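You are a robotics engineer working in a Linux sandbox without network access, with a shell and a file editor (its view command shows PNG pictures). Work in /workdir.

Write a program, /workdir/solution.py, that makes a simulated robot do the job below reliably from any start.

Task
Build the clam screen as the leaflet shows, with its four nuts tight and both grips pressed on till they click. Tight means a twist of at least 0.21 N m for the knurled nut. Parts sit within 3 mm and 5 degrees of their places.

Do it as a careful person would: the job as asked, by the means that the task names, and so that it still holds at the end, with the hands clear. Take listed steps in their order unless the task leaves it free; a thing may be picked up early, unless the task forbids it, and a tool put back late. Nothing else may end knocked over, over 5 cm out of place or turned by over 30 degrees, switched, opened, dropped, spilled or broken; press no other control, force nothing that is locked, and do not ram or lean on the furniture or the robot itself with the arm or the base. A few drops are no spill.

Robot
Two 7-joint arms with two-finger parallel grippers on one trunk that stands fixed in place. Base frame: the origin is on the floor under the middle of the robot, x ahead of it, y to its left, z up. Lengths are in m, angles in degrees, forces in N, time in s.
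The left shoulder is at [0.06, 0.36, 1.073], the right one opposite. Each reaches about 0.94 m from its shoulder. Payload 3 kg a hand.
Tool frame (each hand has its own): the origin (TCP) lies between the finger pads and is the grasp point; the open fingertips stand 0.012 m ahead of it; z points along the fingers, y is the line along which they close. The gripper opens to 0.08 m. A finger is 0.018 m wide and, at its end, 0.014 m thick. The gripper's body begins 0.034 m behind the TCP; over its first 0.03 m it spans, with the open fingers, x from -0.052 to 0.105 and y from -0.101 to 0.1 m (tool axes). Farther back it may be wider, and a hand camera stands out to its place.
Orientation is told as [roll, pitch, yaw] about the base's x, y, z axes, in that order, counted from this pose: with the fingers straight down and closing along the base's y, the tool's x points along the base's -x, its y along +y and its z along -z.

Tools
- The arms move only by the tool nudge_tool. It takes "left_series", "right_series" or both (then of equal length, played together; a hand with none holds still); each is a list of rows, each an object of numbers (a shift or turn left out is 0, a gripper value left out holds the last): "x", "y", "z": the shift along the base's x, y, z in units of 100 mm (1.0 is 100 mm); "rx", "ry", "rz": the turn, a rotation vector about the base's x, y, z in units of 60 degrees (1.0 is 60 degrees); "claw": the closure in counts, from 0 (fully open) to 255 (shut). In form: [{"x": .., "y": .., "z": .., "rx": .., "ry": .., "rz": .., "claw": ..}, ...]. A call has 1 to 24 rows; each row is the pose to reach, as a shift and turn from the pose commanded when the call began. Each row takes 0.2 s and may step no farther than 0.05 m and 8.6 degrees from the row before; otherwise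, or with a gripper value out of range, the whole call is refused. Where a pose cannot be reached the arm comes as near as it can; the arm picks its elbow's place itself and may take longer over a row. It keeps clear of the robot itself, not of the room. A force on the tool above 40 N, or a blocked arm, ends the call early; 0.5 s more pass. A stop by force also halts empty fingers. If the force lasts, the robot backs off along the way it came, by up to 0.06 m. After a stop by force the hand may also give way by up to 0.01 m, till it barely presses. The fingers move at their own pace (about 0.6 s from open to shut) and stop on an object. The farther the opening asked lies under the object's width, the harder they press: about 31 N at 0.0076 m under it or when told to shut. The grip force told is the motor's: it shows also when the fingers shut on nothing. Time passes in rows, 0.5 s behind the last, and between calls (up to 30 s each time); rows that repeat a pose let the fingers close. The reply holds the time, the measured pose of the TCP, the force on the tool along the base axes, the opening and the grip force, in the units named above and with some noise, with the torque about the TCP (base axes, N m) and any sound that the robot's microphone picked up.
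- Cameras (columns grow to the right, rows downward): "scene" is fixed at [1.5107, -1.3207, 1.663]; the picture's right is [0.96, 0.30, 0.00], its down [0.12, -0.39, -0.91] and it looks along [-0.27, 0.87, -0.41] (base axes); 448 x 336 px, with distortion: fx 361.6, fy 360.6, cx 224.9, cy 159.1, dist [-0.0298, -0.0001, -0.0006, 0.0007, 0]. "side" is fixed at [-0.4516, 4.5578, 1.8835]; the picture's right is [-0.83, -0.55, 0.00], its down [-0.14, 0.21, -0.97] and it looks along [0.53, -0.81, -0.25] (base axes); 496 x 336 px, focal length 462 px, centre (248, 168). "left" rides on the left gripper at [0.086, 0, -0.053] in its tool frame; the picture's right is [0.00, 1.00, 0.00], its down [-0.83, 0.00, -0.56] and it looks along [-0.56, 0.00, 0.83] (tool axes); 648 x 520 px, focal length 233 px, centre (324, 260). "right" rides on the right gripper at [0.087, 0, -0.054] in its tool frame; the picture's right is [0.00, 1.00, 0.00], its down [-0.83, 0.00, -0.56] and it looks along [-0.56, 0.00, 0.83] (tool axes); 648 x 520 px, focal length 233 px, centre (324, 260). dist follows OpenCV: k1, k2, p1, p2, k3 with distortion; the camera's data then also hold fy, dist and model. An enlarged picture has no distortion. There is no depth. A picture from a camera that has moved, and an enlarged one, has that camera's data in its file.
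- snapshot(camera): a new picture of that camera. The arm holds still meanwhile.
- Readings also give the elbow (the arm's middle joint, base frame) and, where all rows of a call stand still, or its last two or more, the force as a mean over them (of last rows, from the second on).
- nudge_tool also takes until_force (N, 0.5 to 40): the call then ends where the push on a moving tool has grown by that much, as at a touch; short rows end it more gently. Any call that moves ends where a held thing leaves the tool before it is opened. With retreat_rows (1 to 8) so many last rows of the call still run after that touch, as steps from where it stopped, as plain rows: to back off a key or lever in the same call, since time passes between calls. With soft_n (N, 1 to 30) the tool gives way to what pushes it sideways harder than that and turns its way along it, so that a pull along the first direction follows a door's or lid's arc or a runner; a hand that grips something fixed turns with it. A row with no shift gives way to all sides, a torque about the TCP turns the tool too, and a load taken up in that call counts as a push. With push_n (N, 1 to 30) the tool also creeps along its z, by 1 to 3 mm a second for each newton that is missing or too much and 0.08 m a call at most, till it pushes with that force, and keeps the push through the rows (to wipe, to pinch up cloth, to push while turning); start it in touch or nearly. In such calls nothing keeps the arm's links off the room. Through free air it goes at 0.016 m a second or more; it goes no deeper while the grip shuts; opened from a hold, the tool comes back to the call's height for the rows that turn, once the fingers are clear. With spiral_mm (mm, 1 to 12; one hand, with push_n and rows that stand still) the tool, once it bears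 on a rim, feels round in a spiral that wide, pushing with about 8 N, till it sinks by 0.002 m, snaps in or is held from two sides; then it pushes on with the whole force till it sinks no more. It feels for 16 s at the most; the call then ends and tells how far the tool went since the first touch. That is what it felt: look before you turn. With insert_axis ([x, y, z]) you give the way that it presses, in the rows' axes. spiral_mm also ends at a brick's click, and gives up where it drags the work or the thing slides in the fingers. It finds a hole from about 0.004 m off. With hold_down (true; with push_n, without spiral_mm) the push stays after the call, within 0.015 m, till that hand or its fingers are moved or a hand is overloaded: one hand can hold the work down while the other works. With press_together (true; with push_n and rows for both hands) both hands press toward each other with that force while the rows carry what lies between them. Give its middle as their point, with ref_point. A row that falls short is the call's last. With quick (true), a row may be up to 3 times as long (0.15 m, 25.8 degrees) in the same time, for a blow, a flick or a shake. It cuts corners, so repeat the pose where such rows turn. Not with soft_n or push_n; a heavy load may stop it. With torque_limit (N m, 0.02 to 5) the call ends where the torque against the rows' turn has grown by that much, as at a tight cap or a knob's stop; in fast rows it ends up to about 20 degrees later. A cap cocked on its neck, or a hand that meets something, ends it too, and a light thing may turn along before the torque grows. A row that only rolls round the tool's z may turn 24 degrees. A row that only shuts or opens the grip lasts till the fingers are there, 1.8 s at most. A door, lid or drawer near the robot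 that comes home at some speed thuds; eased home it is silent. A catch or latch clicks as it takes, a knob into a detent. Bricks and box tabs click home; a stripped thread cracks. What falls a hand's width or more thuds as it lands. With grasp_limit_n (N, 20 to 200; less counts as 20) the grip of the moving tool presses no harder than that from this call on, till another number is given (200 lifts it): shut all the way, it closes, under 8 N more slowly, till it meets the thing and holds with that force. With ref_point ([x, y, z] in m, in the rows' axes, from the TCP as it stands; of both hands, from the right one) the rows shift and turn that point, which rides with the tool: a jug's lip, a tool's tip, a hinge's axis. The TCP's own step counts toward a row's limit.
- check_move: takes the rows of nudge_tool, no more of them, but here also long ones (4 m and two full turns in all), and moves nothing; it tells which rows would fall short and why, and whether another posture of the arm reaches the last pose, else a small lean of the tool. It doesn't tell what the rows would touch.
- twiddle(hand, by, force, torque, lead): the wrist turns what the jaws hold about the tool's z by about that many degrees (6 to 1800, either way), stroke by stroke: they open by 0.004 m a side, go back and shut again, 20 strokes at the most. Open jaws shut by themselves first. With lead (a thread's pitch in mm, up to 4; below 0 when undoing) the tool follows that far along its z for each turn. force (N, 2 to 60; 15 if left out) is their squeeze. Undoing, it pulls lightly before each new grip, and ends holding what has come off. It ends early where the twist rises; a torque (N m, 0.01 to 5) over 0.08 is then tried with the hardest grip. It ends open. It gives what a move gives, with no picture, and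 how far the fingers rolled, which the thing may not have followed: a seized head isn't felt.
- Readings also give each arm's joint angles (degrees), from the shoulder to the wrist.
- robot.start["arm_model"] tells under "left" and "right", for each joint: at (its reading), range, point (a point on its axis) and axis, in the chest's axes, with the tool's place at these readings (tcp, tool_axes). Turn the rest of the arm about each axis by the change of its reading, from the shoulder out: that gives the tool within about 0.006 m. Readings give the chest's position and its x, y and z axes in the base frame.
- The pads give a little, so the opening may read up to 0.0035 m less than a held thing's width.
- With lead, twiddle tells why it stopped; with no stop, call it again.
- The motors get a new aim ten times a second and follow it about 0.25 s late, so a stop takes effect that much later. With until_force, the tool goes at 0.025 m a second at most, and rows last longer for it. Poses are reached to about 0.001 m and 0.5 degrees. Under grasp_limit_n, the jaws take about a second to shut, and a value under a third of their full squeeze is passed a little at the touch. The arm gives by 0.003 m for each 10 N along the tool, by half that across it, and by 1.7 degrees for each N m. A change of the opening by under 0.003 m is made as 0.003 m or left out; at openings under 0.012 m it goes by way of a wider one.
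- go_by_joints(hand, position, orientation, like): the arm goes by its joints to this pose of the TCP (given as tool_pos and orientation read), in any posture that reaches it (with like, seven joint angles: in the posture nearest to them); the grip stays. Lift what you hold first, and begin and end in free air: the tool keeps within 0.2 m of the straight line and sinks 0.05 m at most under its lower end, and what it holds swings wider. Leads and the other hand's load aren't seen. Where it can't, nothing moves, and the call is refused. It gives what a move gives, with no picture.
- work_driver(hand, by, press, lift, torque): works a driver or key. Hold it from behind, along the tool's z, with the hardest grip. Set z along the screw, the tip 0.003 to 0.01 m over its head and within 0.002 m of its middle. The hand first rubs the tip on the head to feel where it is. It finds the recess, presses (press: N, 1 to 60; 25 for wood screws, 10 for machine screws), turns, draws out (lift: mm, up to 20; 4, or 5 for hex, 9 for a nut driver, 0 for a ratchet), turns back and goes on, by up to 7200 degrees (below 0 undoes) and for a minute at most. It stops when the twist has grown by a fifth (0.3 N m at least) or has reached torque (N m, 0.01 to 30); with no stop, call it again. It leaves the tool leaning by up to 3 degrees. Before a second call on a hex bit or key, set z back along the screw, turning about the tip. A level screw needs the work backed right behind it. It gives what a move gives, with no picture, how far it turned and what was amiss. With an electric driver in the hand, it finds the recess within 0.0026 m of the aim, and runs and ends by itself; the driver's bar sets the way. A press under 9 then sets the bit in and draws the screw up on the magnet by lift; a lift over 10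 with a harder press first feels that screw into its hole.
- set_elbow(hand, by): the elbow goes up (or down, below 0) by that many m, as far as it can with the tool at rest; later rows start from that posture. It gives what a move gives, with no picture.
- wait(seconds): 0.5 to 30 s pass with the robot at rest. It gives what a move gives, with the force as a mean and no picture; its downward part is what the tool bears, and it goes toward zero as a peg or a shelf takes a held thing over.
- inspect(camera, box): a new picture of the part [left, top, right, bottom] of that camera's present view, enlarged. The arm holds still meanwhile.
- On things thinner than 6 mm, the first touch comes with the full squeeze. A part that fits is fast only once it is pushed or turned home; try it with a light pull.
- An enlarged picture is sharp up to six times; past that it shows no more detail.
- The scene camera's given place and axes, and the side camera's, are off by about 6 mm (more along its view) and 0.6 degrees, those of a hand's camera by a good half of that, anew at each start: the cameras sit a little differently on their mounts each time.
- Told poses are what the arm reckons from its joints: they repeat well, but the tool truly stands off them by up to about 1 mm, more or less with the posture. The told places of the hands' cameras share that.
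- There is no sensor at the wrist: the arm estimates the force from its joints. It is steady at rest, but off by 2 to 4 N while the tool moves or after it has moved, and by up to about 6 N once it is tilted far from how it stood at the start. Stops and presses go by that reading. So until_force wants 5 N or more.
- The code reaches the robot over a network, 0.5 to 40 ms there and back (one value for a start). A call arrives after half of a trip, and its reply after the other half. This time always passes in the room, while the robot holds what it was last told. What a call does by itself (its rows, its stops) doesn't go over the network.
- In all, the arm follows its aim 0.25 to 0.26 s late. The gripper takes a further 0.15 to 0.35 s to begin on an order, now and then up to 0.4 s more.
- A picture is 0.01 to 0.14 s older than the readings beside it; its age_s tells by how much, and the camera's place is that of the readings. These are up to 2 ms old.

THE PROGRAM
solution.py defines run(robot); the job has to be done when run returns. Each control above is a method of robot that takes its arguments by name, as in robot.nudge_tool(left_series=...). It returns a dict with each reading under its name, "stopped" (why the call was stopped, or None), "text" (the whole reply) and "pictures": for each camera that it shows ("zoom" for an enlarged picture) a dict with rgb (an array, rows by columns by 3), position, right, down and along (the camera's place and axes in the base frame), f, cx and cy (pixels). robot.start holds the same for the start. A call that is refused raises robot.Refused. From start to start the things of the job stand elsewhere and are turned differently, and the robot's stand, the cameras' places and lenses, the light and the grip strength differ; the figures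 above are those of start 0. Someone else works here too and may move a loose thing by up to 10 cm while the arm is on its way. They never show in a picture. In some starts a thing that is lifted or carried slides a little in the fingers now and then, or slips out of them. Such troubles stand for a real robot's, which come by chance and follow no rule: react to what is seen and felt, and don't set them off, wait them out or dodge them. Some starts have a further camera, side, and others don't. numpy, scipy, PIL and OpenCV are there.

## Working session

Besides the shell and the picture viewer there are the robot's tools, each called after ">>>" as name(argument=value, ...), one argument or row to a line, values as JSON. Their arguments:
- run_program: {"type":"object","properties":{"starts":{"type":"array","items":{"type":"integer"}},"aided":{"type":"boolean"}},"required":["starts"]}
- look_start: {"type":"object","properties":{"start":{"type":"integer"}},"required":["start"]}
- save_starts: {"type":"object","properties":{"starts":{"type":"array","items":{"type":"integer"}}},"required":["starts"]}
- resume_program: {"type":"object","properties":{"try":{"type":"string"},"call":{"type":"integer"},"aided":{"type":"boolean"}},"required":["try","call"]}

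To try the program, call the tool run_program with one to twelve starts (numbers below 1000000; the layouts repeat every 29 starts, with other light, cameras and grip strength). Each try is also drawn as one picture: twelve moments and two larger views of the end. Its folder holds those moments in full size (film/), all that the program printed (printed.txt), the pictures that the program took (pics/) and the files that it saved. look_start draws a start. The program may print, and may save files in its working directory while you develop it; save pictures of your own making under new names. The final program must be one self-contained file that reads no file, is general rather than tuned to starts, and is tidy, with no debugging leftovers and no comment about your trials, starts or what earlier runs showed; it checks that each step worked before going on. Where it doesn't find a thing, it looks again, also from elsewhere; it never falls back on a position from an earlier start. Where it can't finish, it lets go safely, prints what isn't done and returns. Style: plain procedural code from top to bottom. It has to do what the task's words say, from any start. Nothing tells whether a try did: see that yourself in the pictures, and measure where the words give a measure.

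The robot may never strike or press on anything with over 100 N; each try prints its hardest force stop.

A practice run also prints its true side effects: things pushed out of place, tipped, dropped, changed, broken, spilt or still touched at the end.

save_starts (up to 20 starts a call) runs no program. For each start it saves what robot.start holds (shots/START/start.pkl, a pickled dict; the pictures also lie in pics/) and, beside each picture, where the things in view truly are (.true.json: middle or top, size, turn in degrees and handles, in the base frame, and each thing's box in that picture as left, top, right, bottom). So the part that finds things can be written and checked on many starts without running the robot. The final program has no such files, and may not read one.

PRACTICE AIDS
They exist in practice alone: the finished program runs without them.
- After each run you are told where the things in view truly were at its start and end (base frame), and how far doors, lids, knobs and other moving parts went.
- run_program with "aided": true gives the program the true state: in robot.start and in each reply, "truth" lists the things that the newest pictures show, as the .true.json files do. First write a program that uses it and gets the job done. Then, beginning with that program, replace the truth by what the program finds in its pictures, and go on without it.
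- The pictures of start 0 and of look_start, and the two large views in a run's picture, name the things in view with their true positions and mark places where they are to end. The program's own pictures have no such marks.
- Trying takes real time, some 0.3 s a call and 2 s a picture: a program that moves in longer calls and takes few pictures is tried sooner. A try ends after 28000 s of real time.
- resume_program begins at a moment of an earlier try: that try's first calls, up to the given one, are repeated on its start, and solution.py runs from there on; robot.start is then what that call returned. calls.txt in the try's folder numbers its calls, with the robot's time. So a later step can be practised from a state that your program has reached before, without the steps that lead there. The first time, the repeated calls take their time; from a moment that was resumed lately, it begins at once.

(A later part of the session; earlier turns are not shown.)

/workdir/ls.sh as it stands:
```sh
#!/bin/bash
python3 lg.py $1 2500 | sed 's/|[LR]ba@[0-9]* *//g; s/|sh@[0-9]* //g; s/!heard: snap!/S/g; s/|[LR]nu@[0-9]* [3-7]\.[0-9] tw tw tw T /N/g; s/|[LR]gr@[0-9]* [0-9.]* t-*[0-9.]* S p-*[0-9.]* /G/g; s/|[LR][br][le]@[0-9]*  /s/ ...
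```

>>> run_program(
  starts=[684,685,686,687,688,689,690,691,692,693,694,695],
  aided=true,
)

```text
start 684: the program ran to its end; ended at 1716 s after 659 calls; force stops 0; side effects: none; picture: runs/055_start684/film.png
truly, at the start (base frame, m): screen frame middle [0.792, -0.122, 0.749], turned -69.0 degrees; notched strip middle [0.764, 0.136, 0.74], turned 0.0 degrees; clamp strip middle [0.764, 0.19, 0.736], turned 0.0 degrees; notched strip middle [0.764, 0.244, 0.74], turned 0.0 degrees; clamp strip middle [0.762, 0.339, 0.731], turned -14.0 degrees; screen bar middle [0.608, -0.45, 0.738], turned 7.0 degrees; screen bar middle [0.65, -0.444, 0.738], turned 7.0 degrees; screen bar middle [0.693, -0.439, 0.738], turned 7.0 degrees; screen bar middle [0.736, -0.433, 0.738], turned 7.0 degrees; screen bar middle [0.778, -0.428, 0.738], turned 7.0 degrees; screen bar middle [0.821, -0.422, 0.738], turned 7.0 degrees; screen bar middle [0.865, -0.417, 0.738], turned -173.0 degrees; hand grip middle [0.751, 0.081, 0.732], turned 174.0 degrees; hand grip middle [0.526, -0.344, 0.732], turned -14.0 degrees; knurled nut middle [0.588, 0.01, 0.729], turned -44.0 degrees; knurled nut middle [0.604, -0.202, 0.729], turned 38.0 degrees
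truly, at the end (base frame, m): screen frame middle [0.631, -0.062, 0.749], turned -89.0 degrees; notched strip middle [0.545, -0.063, 0.748], turned 91.0 degrees; clamp strip middle [0.546, -0.064, 0.76], turned -89.0 degrees; notched strip middle [0.716, -0.06, 0.748], turned -89.0 degrees; clamp strip middle [0.716, -0.061, 0.76], turned -89.0 degrees; screen bar middle [0.63, -0.062, 0.752], turned -89.0 degrees; screen bar middle [0.634, -0.16, 0.752], turned -89.0 degrees; screen bar middle [0.631, -0.127, 0.752], turned -89.0 degrees; screen bar middle [0.631, -0.095, 0.752], turned -89.0 degrees; screen bar middle [0.63, -0.029, 0.752], turned -89.0 degrees; screen bar middle [0.629, 0.004, 0.752], turned 91.0 degrees; screen bar middle [0.63, 0.038, 0.752], turned -89.0 degrees; hand grip middle [0.629, 0.076, 0.77], turned 97.0 degrees; hand grip middle [0.634, -0.2, 0.77], turned -90.0 degrees; knurled nut middle [0.544, 0.072, 0.774], turned 89.0 degrees; knurled nut middle [0.549, -0.198, 0.774], turned 30.0 degrees
The screen is built.

start 685: the program ran to its end; ended at 1753 s after 676 calls; force stops 0; side effects: none; picture: runs/055_start685/film.png
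truly, at the start (base frame, m): screen frame middle [0.794, -0.07, 0.749], turned -100.0 degrees; notched strip middle [0.714, 0.171, 0.74], turned 3.0 degrees; clamp strip middle [0.712, 0.224, 0.736], turned 3.0 degrees; notched strip middle [0.727, 0.404, 0.728], turned 3.0 degrees; clamp strip middle [0.707, 0.332, 0.736], turned 3.0 degrees; screen bar middle [0.566, -0.381, 0.738], turned -1.0 degrees; screen bar middle [0.609, -0.382, 0.738], turned -1.0 degrees; screen bar middle [0.652, -0.382, 0.738], turned -1.0 degrees; screen bar middle [0.695, -0.383, 0.738], turned -1.0 degrees; screen bar middle [0.738, -0.383, 0.738], turned -1.0 degrees; screen bar middle [0.781, -0.384, 0.738], turned -1.0 degrees; screen bar middle [0.825, -0.384, 0.738], turned 179.0 degrees; hand grip middle [0.625, -0.227, 0.732], turned -176.0 degrees; hand grip middle [0.544, -0.027, 0.732], turned 162.0 degrees; knurled nut middle [0.581, 0.042, 0.729], turned 75.0 degrees; knurled nut middle [0.608, -0.128, 0.729], turned -102.0 degrees
truly, at the end (base frame, m): screen frame middle [0.639, -0.031, 0.749], turned -90.0 degrees; notched strip middle [0.555, -0.031, 0.748], turned -90.0 degrees; clamp strip middle [0.555, -0.031, 0.76], turned -90.0 degrees; notched strip middle [0.725, -0.03, 0.748], turned -90.0 degrees; clamp strip middle [0.725, -0.03, 0.76], turned -90.0 degrees; screen bar middle [0.64, -0.03, 0.752], turned -90.0 degrees; screen bar middle [0.64, -0.129, 0.752], turned -90.0 degrees; screen bar middle [0.641, -0.097, 0.752], turned -90.0 degrees; screen bar middle [0.639, -0.064, 0.752], turned -90.0 degrees; screen bar middle [0.64, 0.002, 0.752], turned -90.0 degrees; screen bar middle [0.639, 0.036, 0.752], turned -90.0 degrees; screen bar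 middle [0.639, 0.069, 0.752], turned 90.0 degrees; hand grip middle [0.64, -0.169, 0.77], turned -91.0 degrees; hand grip middle [0.639, 0.107, 0.77], turned 81.0 degrees; knurled nut middle [0.724, 0.105, 0.774], turned 26.0 degrees; knurled nut middle [0.555, -0.166, 0.774], turned -11.0 degrees
The screen is built.

start 686: the program ran to its end; ended at 2067 s after 830 calls; force stops 0; side effects: none; picture: runs/055_start686/film.png
truly, at the start (base frame, m): screen frame middle [0.784, -0.124, 0.749], turned -94.0 degrees; notched strip middle [0.73, 0.129, 0.74], turned 0.0 degrees; clamp strip middle [0.73, 0.183, 0.736], turned 0.0 degrees; notched strip middle [0.73, 0.237, 0.74], turned 0.0 degrees; clamp strip middle [0.738, 0.334, 0.732], turned 168.0 degrees; screen bar middle [0.59, -0.405, 0.738], turned 1.0 degrees; screen bar middle [0.633, -0.404, 0.738], turned 1.0 degrees; screen bar middle [0.676, -0.403, 0.738], turned 1.0 degrees; screen bar middle [0.719, -0.402, 0.738], turned 1.0 degrees; screen bar middle [0.762, -0.401, 0.738], turned 1.0 degrees; screen bar middle [0.805, -0.4, 0.738], turned 1.0 degrees; screen bar middle [0.849, -0.399, 0.738], turned -179.0 degrees; hand grip middle [0.833, 0.073, 0.732], turned -3.0 degrees; hand grip middle [0.625, -0.117, 0.732], turned -87.0 degrees; knurled nut middle [0.617, 0.074, 0.729], turned -150.0 degrees; knurled nut middle [0.639, 0.005, 0.729], turned -149.0 degrees
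truly, at the end (base frame, m): screen frame middle [0.631, -0.063, 0.749], turned -89.0 degrees; notched strip middle [0.546, -0.065, 0.748], turned -89.0 degrees; clamp strip middle [0.546, -0.065, 0.76], turned -89.0 degrees; notched strip middle [0.716, -0.062, 0.748], turned -89.0 degrees; clamp strip middle [0.716, -0.061, 0.76], turned 91.0 degrees; screen bar middle [0.631, -0.063, 0.752], turned 91.0 degrees; screen bar middle [0.634, -0.162, 0.752], turned -89.0 degrees; screen bar middle [0.633, -0.129, 0.752], turned 91.0 degrees; screen bar middle [0.632, -0.096, 0.752], turned -89.0 degrees; screen bar middle [0.631, -0.03, 0.752], turned -89.0 degrees; screen bar middle [0.631, 0.003, 0.752], turned -89.0 degrees; screen bar middle [0.629, 0.036, 0.752], turned -89.0 degrees; hand grip middle [0.628, 0.075, 0.77], turned 59.0 degrees; hand grip middle [0.633, -0.201, 0.77], turned -79.0 degrees; knurled nut middle [0.713, 0.073, 0.774], turned 161.0 degrees; knurled nut middle [0.543, 0.071, 0.774], turned -24.0 degrees
The screen is built.

start 687: the program ran to its end; ended at 1878 s after 717 calls; force stops 0; side effects: none; picture: runs/055_start687/film.png
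truly, at the start (base frame, m): screen frame middle [0.772, -0.068, 0.749], turned -89.0 degrees; notched strip middle [0.812, 0.165, 0.74], turned 5.0 degrees; clamp strip middle [0.807, 0.219, 0.736], turned 5.0 degrees; notched strip middle [0.802, 0.273, 0.74], turned 5.0 degrees; clamp strip middle [0.771, 0.384, 0.731], turned -26.0 degrees; screen bar middle [0.583, -0.473, 0.738], turned 7.0 degrees; screen bar middle [0.626, -0.468, 0.738], turned 7.0 degrees; screen bar middle [0.669, -0.463, 0.738], turned 7.0 degrees; screen bar middle [0.711, -0.457, 0.738], turned 7.0 degrees; screen bar middle [0.754, -0.452, 0.738], turned 7.0 degrees; screen bar middle [0.797, -0.447, 0.738], turned 7.0 degrees; screen bar middle [0.841, -0.441, 0.738], turned -173.0 degrees; hand grip middle [0.58, 0.162, 0.732], turned 25.0 degrees; hand grip middle [0.53, -0.257, 0.732], turned -19.0 degrees; knurled nut middle [0.603, -0.174, 0.729], turned -91.0 degrees; knurled nut middle [0.566, -0.025, 0.729], turned -16.0 degrees
truly, at the end (base frame, m): screen frame middle [0.636, -0.038, 0.749], turned -89.0 degrees; notched strip middle [0.551, -0.04, 0.748], turned -89.0 degrees; clamp strip middle [0.552, -0.04, 0.76], turned -89.0 degrees; notched strip middle [0.722, -0.038, 0.748], turned -89.0 degrees; clamp strip middle [0.722, -0.037, 0.76], turned -89.0 degrees; screen bar middle [0.638, -0.039, 0.752], turned -89.0 degrees; screen bar middle [0.639, -0.138, 0.752], turned -89.0 degrees; screen bar middle [0.637, -0.105, 0.752], turned 91.0 degrees; screen bar middle [0.638, -0.072, 0.752], turned -89.0 degrees; screen bar middle [0.637, -0.006, 0.752], turned -89.0 degrees; screen bar middle [0.636, 0.027, 0.752], turned -90.0 degrees; screen bar middle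 [0.635, 0.06, 0.752], turned -89.0 degrees; hand grip middle [0.635, 0.1, 0.77], turned 85.0 degrees; hand grip middle [0.638, -0.176, 0.77], turned -89.0 degrees; knurled nut middle [0.553, -0.174, 0.774], turned -121.0 degrees; knurled nut middle [0.55, 0.096, 0.774], turned 92.0 degrees
The screen is built.

start 688: the program ran to its end; ended at 1725 s after 668 calls; force stops 0; side effects: none; picture: runs/055_start688/film.png
truly, at the start (base frame, m): screen frame middle [0.77, -0.05, 0.749], turned -90.0 degrees; notched strip middle [0.762, 0.168, 0.74], turned -12.0 degrees; clamp strip middle [0.773, 0.221, 0.736], turned -12.0 degrees; notched strip middle [0.785, 0.274, 0.74], turned -12.0 degrees; clamp strip middle [0.684, 0.419, 0.724], turned 5.0 degrees; screen bar middle [0.637, -0.394, 0.738], turned 2.0 degrees; screen bar middle [0.68, -0.393, 0.738], turned 2.0 degrees; screen bar middle [0.723, -0.392, 0.738], turned 2.0 degrees; screen bar middle [0.766, -0.39, 0.738], turned 2.0 degrees; screen bar middle [0.809, -0.389, 0.738], turned 2.0 degrees; screen bar middle [0.852, -0.388, 0.738], turned 2.0 degrees; screen bar middle [0.896, -0.386, 0.738], turned -178.0 degrees; hand grip middle [0.584, 0.031, 0.732], turned 5.0 degrees; hand grip middle [0.827, -0.251, 0.732], turned -14.0 degrees; knurled nut middle [0.573, 0.194, 0.729], turned -178.0 degrees; knurled nut middle [0.552, 0.083, 0.729], turned -96.0 degrees
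truly, at the end (base frame, m): screen frame middle [0.641, -0.031, 0.749], turned -90.0 degrees; notched strip middle [0.556, -0.032, 0.748], turned 90.0 degrees; clamp strip middle [0.556, -0.031, 0.76], turned -90.0 degrees; notched strip middle [0.727, -0.031, 0.748], turned -90.0 degrees; clamp strip middle [0.727, -0.03, 0.76], turned -90.0 degrees; screen bar middle [0.641, -0.064, 0.752], turned -90.0 degrees; screen bar middle [0.642, -0.13, 0.752], turned -90.0 degrees; screen bar middle [0.642, -0.097, 0.752], turned -90.0 degrees; screen bar middle [0.641, -0.031, 0.752], turned -90.0 degrees; screen bar middle [0.641, 0.002, 0.752], turned -90.0 degrees; screen bar middle [0.64, 0.035, 0.752], turned 90.0 degrees; screen bar middle [0.64, 0.068, 0.752], turned -90.0 degrees; hand grip middle [0.64, 0.107, 0.77], turned 80.0 degrees; hand grip middle [0.642, -0.169, 0.77], turned -87.0 degrees; knurled nut middle [0.725, 0.105, 0.774], turned 30.0 degrees; knurled nut middle [0.555, 0.104, 0.774], turned -107.0 degrees
The screen is built.

start 689: the program ran to its end; ended at 1698 s after 651 calls; force stops 0; side effects: none; picture: runs/055_start689/film.png
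truly, at the start (base frame, m): screen frame middle [0.795, -0.079, 0.749], turned -99.0 degrees; notched strip middle [0.73, 0.129, 0.74], turned 0.0 degrees; clamp strip middle [0.781, 0.187, 0.733], turned 175.0 degrees; notched strip middle [0.732, 0.342, 0.728], turned 176.0 degrees; clamp strip middle [0.789, 0.26, 0.733], turned -3.0 degrees; screen bar middle [0.619, -0.45, 0.738], turned 2.0 degrees; screen bar middle [0.662, -0.448, 0.738], turned 2.0 degrees; screen bar middle [0.705, -0.446, 0.738], turned 2.0 degrees; screen bar middle [0.748, -0.444, 0.738], turned 2.0 degrees; screen bar middle [0.791, -0.443, 0.738], turned 2.0 degrees; screen bar middle [0.834, -0.441, 0.738], turned 2.0 degrees; screen bar middle [0.878, -0.439, 0.738], turned -178.0 degrees; hand grip middle [0.621, 0.01, 0.732], turned -140.0 degrees; hand grip middle [0.688, -0.278, 0.732], turned 150.0 degrees; knurled nut middle [0.622, -0.052, 0.729], turned -117.0 degrees; knurled nut middle [0.586, -0.278, 0.729], turned -137.0 degrees
truly, at the end (base frame, m): screen frame middle [0.628, -0.061, 0.749], turned -89.0 degrees; notched strip middle [0.543, -0.062, 0.748], turned -89.0 degrees; clamp strip middle [0.713, -0.06, 0.76], turned 91.0 degrees; notched strip middle [0.714, -0.059, 0.748], turned 91.0 degrees; clamp strip middle [0.543, -0.062, 0.76], turned 91.0 degrees; screen bar middle [0.629, -0.093, 0.752], turned -89.0 degrees; screen bar middle [0.63, -0.159, 0.752], turned -89.0 degrees; screen bar middle [0.629, -0.126, 0.752], turned -89.0 degrees; screen bar middle [0.628, -0.06, 0.752], turned -89.0 degrees; screen bar middle [0.627, -0.027, 0.752], turned -89.0 degrees; screen bar middle [0.628, 0.005, 0.752], turned 91.0 degrees; screen bar middle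 [0.627, 0.039, 0.752], turned -89.0 degrees; hand grip middle [0.626, 0.077, 0.77], turned 82.0 degrees; hand grip middle [0.63, -0.199, 0.77], turned -90.0 degrees; knurled nut middle [0.541, 0.072, 0.774], turned 58.0 degrees; knurled nut middle [0.715, -0.195, 0.774], turned 38.0 degrees
The screen is built.

start 690: the program ran to its end; ended at 1834 s after 698 calls; force stops 0; side effects: none; picture: runs/055_start690/film.png
truly, at the start (base frame, m): screen frame middle [0.806, -0.03, 0.749], turned -101.0 degrees; notched strip middle [0.746, 0.217, 0.74], turned -16.0 degrees; clamp strip middle [0.761, 0.269, 0.736], turned -16.0 degrees; notched strip middle [0.775, 0.321, 0.74], turned -16.0 degrees; clamp strip middle [0.748, 0.434, 0.727], turned 146.0 degrees; screen bar middle [0.631, -0.364, 0.738], turned -1.0 degrees; screen bar middle [0.674, -0.364, 0.738], turned -1.0 degrees; screen bar middle [0.717, -0.365, 0.738], turned -1.0 degrees; screen bar middle [0.76, -0.366, 0.738], turned -1.0 degrees; screen bar middle [0.803, -0.366, 0.738], turned -1.0 degrees; screen bar middle [0.846, -0.367, 0.738], turned -1.0 degrees; screen bar middle [0.89, -0.368, 0.738], turned 179.0 degrees; hand grip middle [0.629, 0.133, 0.732], turned -5.0 degrees; hand grip middle [0.603, 0.103, 0.732], turned 3.0 degrees; knurled nut middle [0.616, 0.047, 0.729], turned 22.0 degrees; knurled nut middle [0.613, -0.091, 0.729], turned 176.0 degrees
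truly, at the end (base frame, m): screen frame middle [0.648, 0.02, 0.749], turned -99.0 degrees; notched strip middle [0.733, 0.007, 0.748], turned -98.0 degrees; clamp strip middle [0.564, 0.033, 0.76], turned -99.0 degrees; notched strip middle [0.563, 0.032, 0.748], turned -99.0 degrees; clamp strip middle [0.732, 0.008, 0.76], turned 82.0 degrees; screen bar middle [0.643, -0.013, 0.752], turned -98.0 degrees; screen bar middle [0.635, -0.078, 0.752], turned -98.0 degrees; screen bar middle [0.639, -0.046, 0.752], turned -98.0 degrees; screen bar middle [0.648, 0.019, 0.752], turned -98.0 degrees; screen bar middle [0.653, 0.052, 0.752], turned -98.0 degrees; screen bar middle [0.658, 0.085, 0.752], turned 82.0 degrees; screen bar middle [0.663, 0.117, 0.752], turned 82.0 degrees; hand grip middle [0.669, 0.157, 0.77], turned 84.0 degrees; hand grip middle [0.628, -0.116, 0.77], turned -88.0 degrees; knurled nut middle [0.752, 0.141, 0.774], turned -173.0 degrees; knurled nut middle [0.584, 0.166, 0.774], turned 161.0 degrees
The screen is built.

start 691: the program ran to its end; ended at 1789 s after 687 calls; force stops 0; side effects: none; picture: runs/055_start691/film.png
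truly, at the start (base frame, m): screen frame middle [0.779, -0.139, 0.749], turned -88.0 degrees; notched strip middle [0.771, 0.11, 0.74], turned 4.0 degrees; clamp strip middle [0.768, 0.164, 0.736], turned 4.0 degrees; notched strip middle [0.764, 0.218, 0.74], turned 4.0 degrees; clamp strip middle [0.779, 0.342, 0.732], turned 150.0 degrees; screen bar middle [0.614, -0.412, 0.738], turned 1.0 degrees; screen bar middle [0.657, -0.412, 0.738], turned 1.0 degrees; screen bar middle [0.7, -0.411, 0.738], turned 1.0 degrees; screen bar middle [0.743, -0.41, 0.738], turned 1.0 degrees; screen bar middle [0.786, -0.409, 0.738], turned 1.0 degrees; screen bar middle [0.829, -0.409, 0.738], turned 1.0 degrees; screen bar middle [0.873, -0.408, 0.738], turned -179.0 degrees; hand grip middle [0.557, -0.179, 0.732], turned -20.0 degrees; hand grip middle [0.599, -0.036, 0.732], turned 176.0 degrees; knurled nut middle [0.636, -0.108, 0.729], turned 41.0 degrees; knurled nut middle [0.56, 0.118, 0.729], turned -140.0 degrees
truly, at the end (base frame, m): screen frame middle [0.618, -0.081, 0.749], turned -90.0 degrees; notched strip middle [0.533, -0.081, 0.748], turned -90.0 degrees; clamp strip middle [0.533, -0.081, 0.76], turned 90.0 degrees; notched strip middle [0.704, -0.082, 0.748], turned -90.0 degrees; clamp strip middle [0.703, -0.081, 0.76], turned 90.0 degrees; screen bar middle [0.619, -0.081, 0.752], turned -90.0 degrees; screen bar middle [0.618, -0.181, 0.752], turned -90.0 degrees; screen bar middle [0.618, -0.147, 0.752], turned -90.0 degrees; screen bar middle [0.619, -0.115, 0.752], turned -90.0 degrees; screen bar middle [0.619, -0.049, 0.752], turned -90.0 degrees; screen bar middle [0.618, -0.016, 0.752], turned 90.0 degrees; screen bar middle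 [0.619, 0.017, 0.752], turned -90.0 degrees; hand grip middle [0.618, -0.219, 0.77], turned -85.0 degrees; hand grip middle [0.618, 0.057, 0.77], turned -25.0 degrees; knurled nut middle [0.533, 0.054, 0.774], turned 29.0 degrees; knurled nut middle [0.703, 0.054, 0.774], turned 94.0 degrees
The screen is built.

start 692: the program ran to its end; ended at 1941 s after 687 calls; force stops 0; side effects: none; picture: runs/055_start692/film.png
truly, at the start (base frame, m): screen frame middle [0.809, -0.054, 0.749], turned -75.0 degrees; notched strip middle [0.778, 0.192, 0.738], turned 3.0 degrees; clamp strip middle [0.806, 0.411, 0.724], turned 174.0 degrees; notched strip middle [0.688, 0.271, 0.74], turned -179.0 degrees; clamp strip middle [0.714, 0.32, 0.736], turned -4.0 degrees; screen bar middle [0.577, -0.417, 0.738], turned 6.0 degrees; screen bar middle [0.62, -0.413, 0.738], turned 6.0 degrees; screen bar middle [0.663, -0.408, 0.738], turned 6.0 degrees; screen bar middle [0.705, -0.404, 0.738], turned 6.0 degrees; screen bar middle [0.748, -0.4, 0.738], turned 6.0 degrees; screen bar middle [0.791, -0.395, 0.738], turned 6.0 degrees; screen bar middle [0.835, -0.39, 0.738], turned -174.0 degrees; hand grip middle [0.583, -0.212, 0.732], turned -163.0 degrees; hand grip middle [0.622, -0.021, 0.732], turned -129.0 degrees; knurled nut middle [0.63, 0.045, 0.729], turned -100.0 degrees; knurled nut middle [0.552, -0.08, 0.729], turned -140.0 degrees
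truly, at the end (base frame, m): screen frame middle [0.641, -0.052, 0.749], turned -85.0 degrees; notched strip middle [0.556, -0.059, 0.748], turned 95.0 degrees; clamp strip middle [0.557, -0.06, 0.76], turned 95.0 degrees; notched strip middle [0.726, -0.044, 0.748], turned 95.0 degrees; clamp strip middle [0.726, -0.045, 0.76], turned -85.0 degrees; screen bar middle [0.642, -0.052, 0.752], turned 95.0 degrees; screen bar middle [0.651, -0.15, 0.752], turned -85.0 degrees; screen bar middle [0.647, -0.117, 0.752], turned -85.0 degrees; screen bar middle [0.644, -0.084, 0.752], turned -85.0 degrees; screen bar middle [0.637, -0.019, 0.752], turned -85.0 degrees; screen bar middle [0.635, 0.014, 0.752], turned -85.0 degrees; screen bar middle [0.632, 0.047, 0.752], turned -85.0 degrees; hand grip middle [0.654, -0.19, 0.77], turned -97.0 degrees; hand grip middle [0.629, 0.085, 0.77], turned 86.0 degrees; knurled nut middle [0.714, 0.09, 0.774], turned -124.0 degrees; knurled nut middle [0.544, 0.075, 0.774], turned 83.0 degrees
The screen is built.

start 693: the program ran to its end; ended at 1838 s after 699 calls; force stops 0; side effects: none; picture: runs/055_start693/film.png
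truly, at the start (base frame, m): screen frame middle [0.787, -0.111, 0.749], turned -83.0 degrees; notched strip middle [0.746, 0.174, 0.74], turned -18.0 degrees; clamp strip middle [0.763, 0.225, 0.736], turned -18.0 degrees; notched strip middle [0.779, 0.277, 0.74], turned -18.0 degrees; clamp strip middle [0.796, 0.328, 0.736], turned -18.0 degrees; screen bar middle [0.626, -0.426, 0.738], turned -8.0 degrees; screen bar middle [0.668, -0.432, 0.738], turned -8.0 degrees; screen bar middle [0.711, -0.437, 0.738], turned -8.0 degrees; screen bar middle [0.753, -0.443, 0.738], turned -8.0 degrees; screen bar middle [0.796, -0.449, 0.738], turned -8.0 degrees; screen bar middle [0.839, -0.454, 0.738], turned -8.0 degrees; screen bar middle [0.883, -0.46, 0.738], turned 172.0 degrees; hand grip middle [0.628, -0.034, 0.732], turned 105.0 degrees; hand grip middle [0.607, -0.172, 0.732], turned 179.0 degrees; knurled nut middle [0.621, -0.107, 0.729], turned -51.0 degrees; knurled nut middle [0.569, 0.139, 0.729], turned 2.0 degrees
truly, at the end (base frame, m): screen frame middle [0.643, -0.052, 0.749], turned -84.0 degrees; notched strip middle [0.727, -0.043, 0.748], turned -84.0 degrees; clamp strip middle [0.727, -0.043, 0.76], turned -84.0 degrees; notched strip middle [0.558, -0.062, 0.748], turned -84.0 degrees; clamp strip middle [0.558, -0.061, 0.76], turned -84.0 degrees; screen bar middle [0.646, -0.085, 0.752], turned 96.0 degrees; screen bar middle [0.654, -0.151, 0.752], turned -84.0 degrees; screen bar middle [0.649, -0.118, 0.752], turned 96.0 degrees; screen bar middle [0.643, -0.052, 0.752], turned -84.0 degrees; screen bar middle [0.639, -0.02, 0.752], turned -84.0 degrees; screen bar middle [0.635, 0.013, 0.752], turned 96.0 degrees; screen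 bar middle [0.632, 0.046, 0.752], turned 96.0 degrees; hand grip middle [0.628, 0.085, 0.77], turned 112.0 degrees; hand grip middle [0.657, -0.19, 0.77], turned -96.0 degrees; knurled nut middle [0.573, -0.196, 0.774], turned 127.0 degrees; knurled nut middle [0.544, 0.073, 0.774], turned -38.0 degrees
The screen is built.

start 694: the program ran to its end; ended at 1790 s after 701 calls; force stops 0; side effects: none; picture: runs/055_start694/film.png
truly, at the start (base frame, m): screen frame middle [0.805, -0.067, 0.749], turned 84.0 degrees; notched strip middle [0.774, 0.156, 0.74], turned 10.0 degrees; clamp strip middle [0.764, 0.21, 0.736], turned 10.0 degrees; notched strip middle [0.797, 0.263, 0.736], turned -168.0 degrees; clamp strip middle [0.719, 0.378, 0.731], turned -24.0 degrees; screen bar middle [0.663, -0.444, 0.738], turned -2.0 degrees; screen bar middle [0.706, -0.445, 0.738], turned -2.0 degrees; screen bar middle [0.749, -0.447, 0.738], turned -2.0 degrees; screen bar middle [0.792, -0.448, 0.738], turned -2.0 degrees; screen bar middle [0.835, -0.449, 0.738], turned -2.0 degrees; screen bar middle [0.878, -0.45, 0.738], turned -2.0 degrees; screen bar middle [0.922, -0.452, 0.738], turned 178.0 degrees; hand grip middle [0.571, 0.001, 0.732], turned 44.0 degrees; hand grip middle [0.64, -0.053, 0.732], turned -24.0 degrees; knurled nut middle [0.619, -0.188, 0.729], turned 62.0 degrees; knurled nut middle [0.634, -0.111, 0.729], turned -90.0 degrees
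truly, at the end (base frame, m): screen frame middle [0.623, -0.059, 0.749], turned 89.0 degrees; notched strip middle [0.537, -0.058, 0.748], turned -91.0 degrees; clamp strip middle [0.537, -0.058, 0.76], turned -91.0 degrees; notched strip middle [0.708, -0.062, 0.748], turned -91.0 degrees; clamp strip middle [0.708, -0.061, 0.76], turned -91.0 degrees; screen bar middle [0.622, -0.093, 0.752], turned -91.0 degrees; screen bar middle [0.62, -0.159, 0.752], turned -91.0 degrees; screen bar middle [0.622, -0.126, 0.752], turned -91.0 degrees; screen bar middle [0.623, -0.06, 0.752], turned -91.0 degrees; screen bar middle [0.623, -0.027, 0.752], turned -91.0 degrees; screen bar middle [0.624, 0.006, 0.752], turned 89.0 degrees; screen bar middle [0.625, 0.039, 0.752], turned -91.0 degrees; hand grip middle [0.626, 0.079, 0.77], turned 89.0 degrees; hand grip middle [0.62, -0.197, 0.77], turned -78.0 degrees; knurled nut middle [0.705, -0.196, 0.774], turned -93.0 degrees; knurled nut middle [0.541, 0.077, 0.774], turned -177.0 degrees
The screen is built.

start 695: the program ran to its end; ended at 1993 s after 793 calls; force stops 0; side effects: none; picture: runs/055_start695/film.png
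truly, at the start (base frame, m): screen frame middle [0.764, -0.074, 0.749], turned -86.0 degrees; notched strip middle [0.864, 0.129, 0.731], turned -177.0 degrees; clamp strip middle [0.795, 0.219, 0.736], turned 2.0 degrees; notched strip middle [0.793, 0.273, 0.74], turned 2.0 degrees; clamp strip middle [0.778, 0.389, 0.731], turned -148.0 degrees; screen bar middle [0.621, -0.367, 0.738], turned -4.0 degrees; screen bar middle [0.664, -0.37, 0.738], turned -4.0 degrees; screen bar middle [0.707, -0.374, 0.738], turned -4.0 degrees; screen bar middle [0.75, -0.377, 0.738], turned -4.0 degrees; screen bar middle [0.793, -0.38, 0.738], turned -4.0 degrees; screen bar middle [0.836, -0.384, 0.738], turned -4.0 degrees; screen bar middle [0.88, -0.387, 0.738], turned 176.0 degrees; hand grip middle [0.583, -0.063, 0.732], turned -52.0 degrees; hand grip middle [0.585, -0.203, 0.732], turned 89.0 degrees; knurled nut middle [0.537, -0.313, 0.729], turned 62.0 degrees; knurled nut middle [0.608, 0.014, 0.729], turned 146.0 degrees
truly, at the end (base frame, m): screen frame middle [0.625, -0.062, 0.749], turned -92.0 degrees; notched strip middle [0.71, -0.065, 0.748], turned 88.0 degrees; clamp strip middle [0.54, -0.06, 0.76], turned -92.0 degrees; notched strip middle [0.54, -0.059, 0.748], turned -92.0 degrees; clamp strip middle [0.71, -0.065, 0.76], turned -92.0 degrees; screen bar middle [0.625, -0.095, 0.752], turned -92.0 degrees; screen bar middle [0.622, -0.161, 0.752], turned -92.0 degrees; screen bar middle [0.623, -0.128, 0.752], turned -92.0 degrees; screen bar middle [0.626, -0.062, 0.752], turned -92.0 degrees; screen bar middle [0.626, -0.029, 0.752], turned -92.0 degrees; screen bar middle [0.628, 0.004, 0.752], turned -92.0 degrees; screen bar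 middle [0.629, 0.036, 0.752], turned 88.0 degrees; hand grip middle [0.629, 0.076, 0.77], turned 86.0 degrees; hand grip middle [0.621, -0.2, 0.77], turned -91.0 degrees; knurled nut middle [0.706, -0.199, 0.774], turned -122.0 degrees; knurled nut middle [0.536, -0.194, 0.774], turned -82.0 degrees
The screen is built.
```

```bash
cd /workdir && ./ls.sh 055 600
```

```text
684 |DRAG ssssNNNNGGEND 1716s
685 |DRAG ssssNNNNGGEND 1753s
686 |DRAG ssssN|Rnu@105 <<the fingers do not find the nut take < fill @107 c454>> |Rnu@114 <<DROP@116 c483>> |Rnu@120 |Rnu@128 <<the fingers do not get round the nut take < @130 c522>> NN<<a nut is not in sight fill < work_on < build@150 c663>> NGGEND 2067s
687 |DRAG ssssNNNtw T NGGEND 1878s
688 |DRAG ssssN|Rnu@99 <<the fingers do not find the nut take < fill @101 c415>> NN|Rnu@115 6.2 tw tw T GGEND 1725s
689 |DRAG ssssNNNNGGEND 1698s
690 |DRAG sss|Lre@89 7.4  NNNNG|Rgr@125 <<the fingers do not get round the grip take <@127 c639>> |Rgr@131 26.1 10.9 t0.3 S p-1.1 END 1834s
691 <<the fingers do not find the grip take < shif@19 c45>> |DRAG ssssNNNN|Lgr@122 24.0 11.4 t-0.4 S p-1.7 GEND 1789s
692 |DRAG ssss|Lnu@100 6.1 tw tw tw tw T NN|Rnu@115 6.7 tw tw tw tw T GGEND 1941s
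693 <<the fingers do not find the nut take < shift@27 c90>> |DRAG ssssNNNNGGEND 1838s
694 |DRAG ssdrawn  s|Lre@95 14.6 6.2  NNN|Rnu@122 5.9 tw tw T GGEND 1790s
695 |DRAG |UP@32 ssss|Lnu@106 <<the fingers do not find the nut take < fill @108 c415>> NN|Rnu@125 <<DROP@127 c559>> |Rnu@137 <<DROP@139 c594>> NNGGEND 1993s
```

```bash
cd /workdir && ./fin.sh && cmp solution.py final_v11.py && grep -nE "#D|note\(|show\(|pickle|open\(|truth|checkpoint" solution.py; md5sum solution.py; tail -28 solution.py
```

```text
unused []
1979 lines, longest 130
401ca0506c3da74d5e45fddd1312646f  solution.py


def run(robot):
    S.update(robot=robot, reading=robot.start, sounds='', usual={}, seats=make_seats(), loose=[], tried=[], origin={},
             ground=np.full(GRID.shape[:2], TABLE), mount={hand: np.zeros(6) for hand in SIDE},
             sag=dict.fromkeys(SIDE, 0.), hold=dict.fromkeys(SIDE), drawn=False, in_vain=[])
    S['aim'] = {hand: pose(hand) for hand in SIDE}
    setbacks = []
    while next_seat() and setbacks.count(len(built())) < 6:
        shift = (0, -0.03, -0.055, 0.03)[len(setbacks) % 4]
        try:
            if 'frame' in S:
                free_hands()
                take_stock(survey_views(shift))
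            else:
                get_ready(shift)
            build()
        except (Trouble, robot.Refused, ValueError, cv2.error) as trouble:
            print('Looking again:', str(trouble).split(';')[0])
            setbacks.append(len(built()))
    for _ in range(3):
        try:
            free_hands()
            break
        except (Trouble, robot.Refused) as trouble:
            print('The hands are not clear yet:', trouble)
    left = [NAME[seat['kind']] for seat in S['seats'] if not (seat['filled'] and seat['fast'])]
    print('Not in place or not fast: %s.' % ', '.join(left) if left else 'The screen is built.')
```

>>> run_program(
  starts=[700],
)

```text
start 700: the program ran to its end; ended at 1827 s after 719 calls; force stops 0; side effects: none; picture: runs/056_start700/film.png
truly, at the start (base frame, m): screen frame middle [0.805, -0.177, 0.749], turned 10.0 degrees; notched strip middle [0.835, 0.139, 0.74], turned -4.0 degrees; clamp strip middle [0.838, 0.192, 0.736], turned -4.0 degrees; notched strip middle [0.842, 0.246, 0.74], turned -4.0 degrees; clamp strip middle [0.808, 0.36, 0.732], turned -159.0 degrees; screen bar middle [0.677, -0.418, 0.738], turned -6.0 degrees; screen bar middle [0.719, -0.423, 0.738], turned -6.0 degrees; screen bar middle [0.762, -0.428, 0.738], turned -6.0 degrees; screen bar middle [0.805, -0.433, 0.738], turned -6.0 degrees; screen bar middle [0.848, -0.438, 0.738], turned -6.0 degrees; screen bar middle [0.89, -0.442, 0.738], turned -6.0 degrees; screen bar middle [0.934, -0.447, 0.738], turned 174.0 degrees; hand grip middle [0.596, -0.15, 0.732], turned 62.0 degrees; hand grip middle [0.623, 0.049, 0.732], turned -19.0 degrees; knurled nut middle [0.596, -0.283, 0.729], turned 119.0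 degrees; knurled nut middle [0.65, 0.108, 0.729], turned 12.0 degrees
truly, at the end (base frame, m): screen frame middle [0.672, -0.04, 0.749], turned 91.0 degrees; notched strip middle [0.586, -0.042, 0.748], turned 91.0 degrees; clamp strip middle [0.756, -0.039, 0.76], turned -90.0 degrees; notched strip middle [0.757, -0.04, 0.748], turned -89.0 degrees; clamp strip middle [0.586, -0.041, 0.76], turned 91.0 degrees; screen bar middle [0.673, -0.074, 0.752], turned -89.0 degrees; screen bar middle [0.673, -0.14, 0.752], turned -89.0 degrees; screen bar middle [0.672, -0.107, 0.752], turned -89.0 degrees; screen bar middle [0.672, -0.041, 0.752], turned -89.0 degrees; screen bar middle [0.671, -0.008, 0.752], turned -89.0 degrees; screen bar middle [0.67, 0.026, 0.752], turned -89.0 degrees; screen bar middle [0.671, 0.058, 0.752], turned 91.0 degrees; hand grip middle [0.673, -0.178, 0.77], turned -78.0 degrees; hand grip middle [0.67, 0.098, 0.77], turned 91.0 degrees; knurled nut middle [0.758, -0.174, 0.774], turned -35.0 degrees; knurled nut middle [0.755, 0.096, 0.774], turned -39.0 degrees
The screen is built.
```

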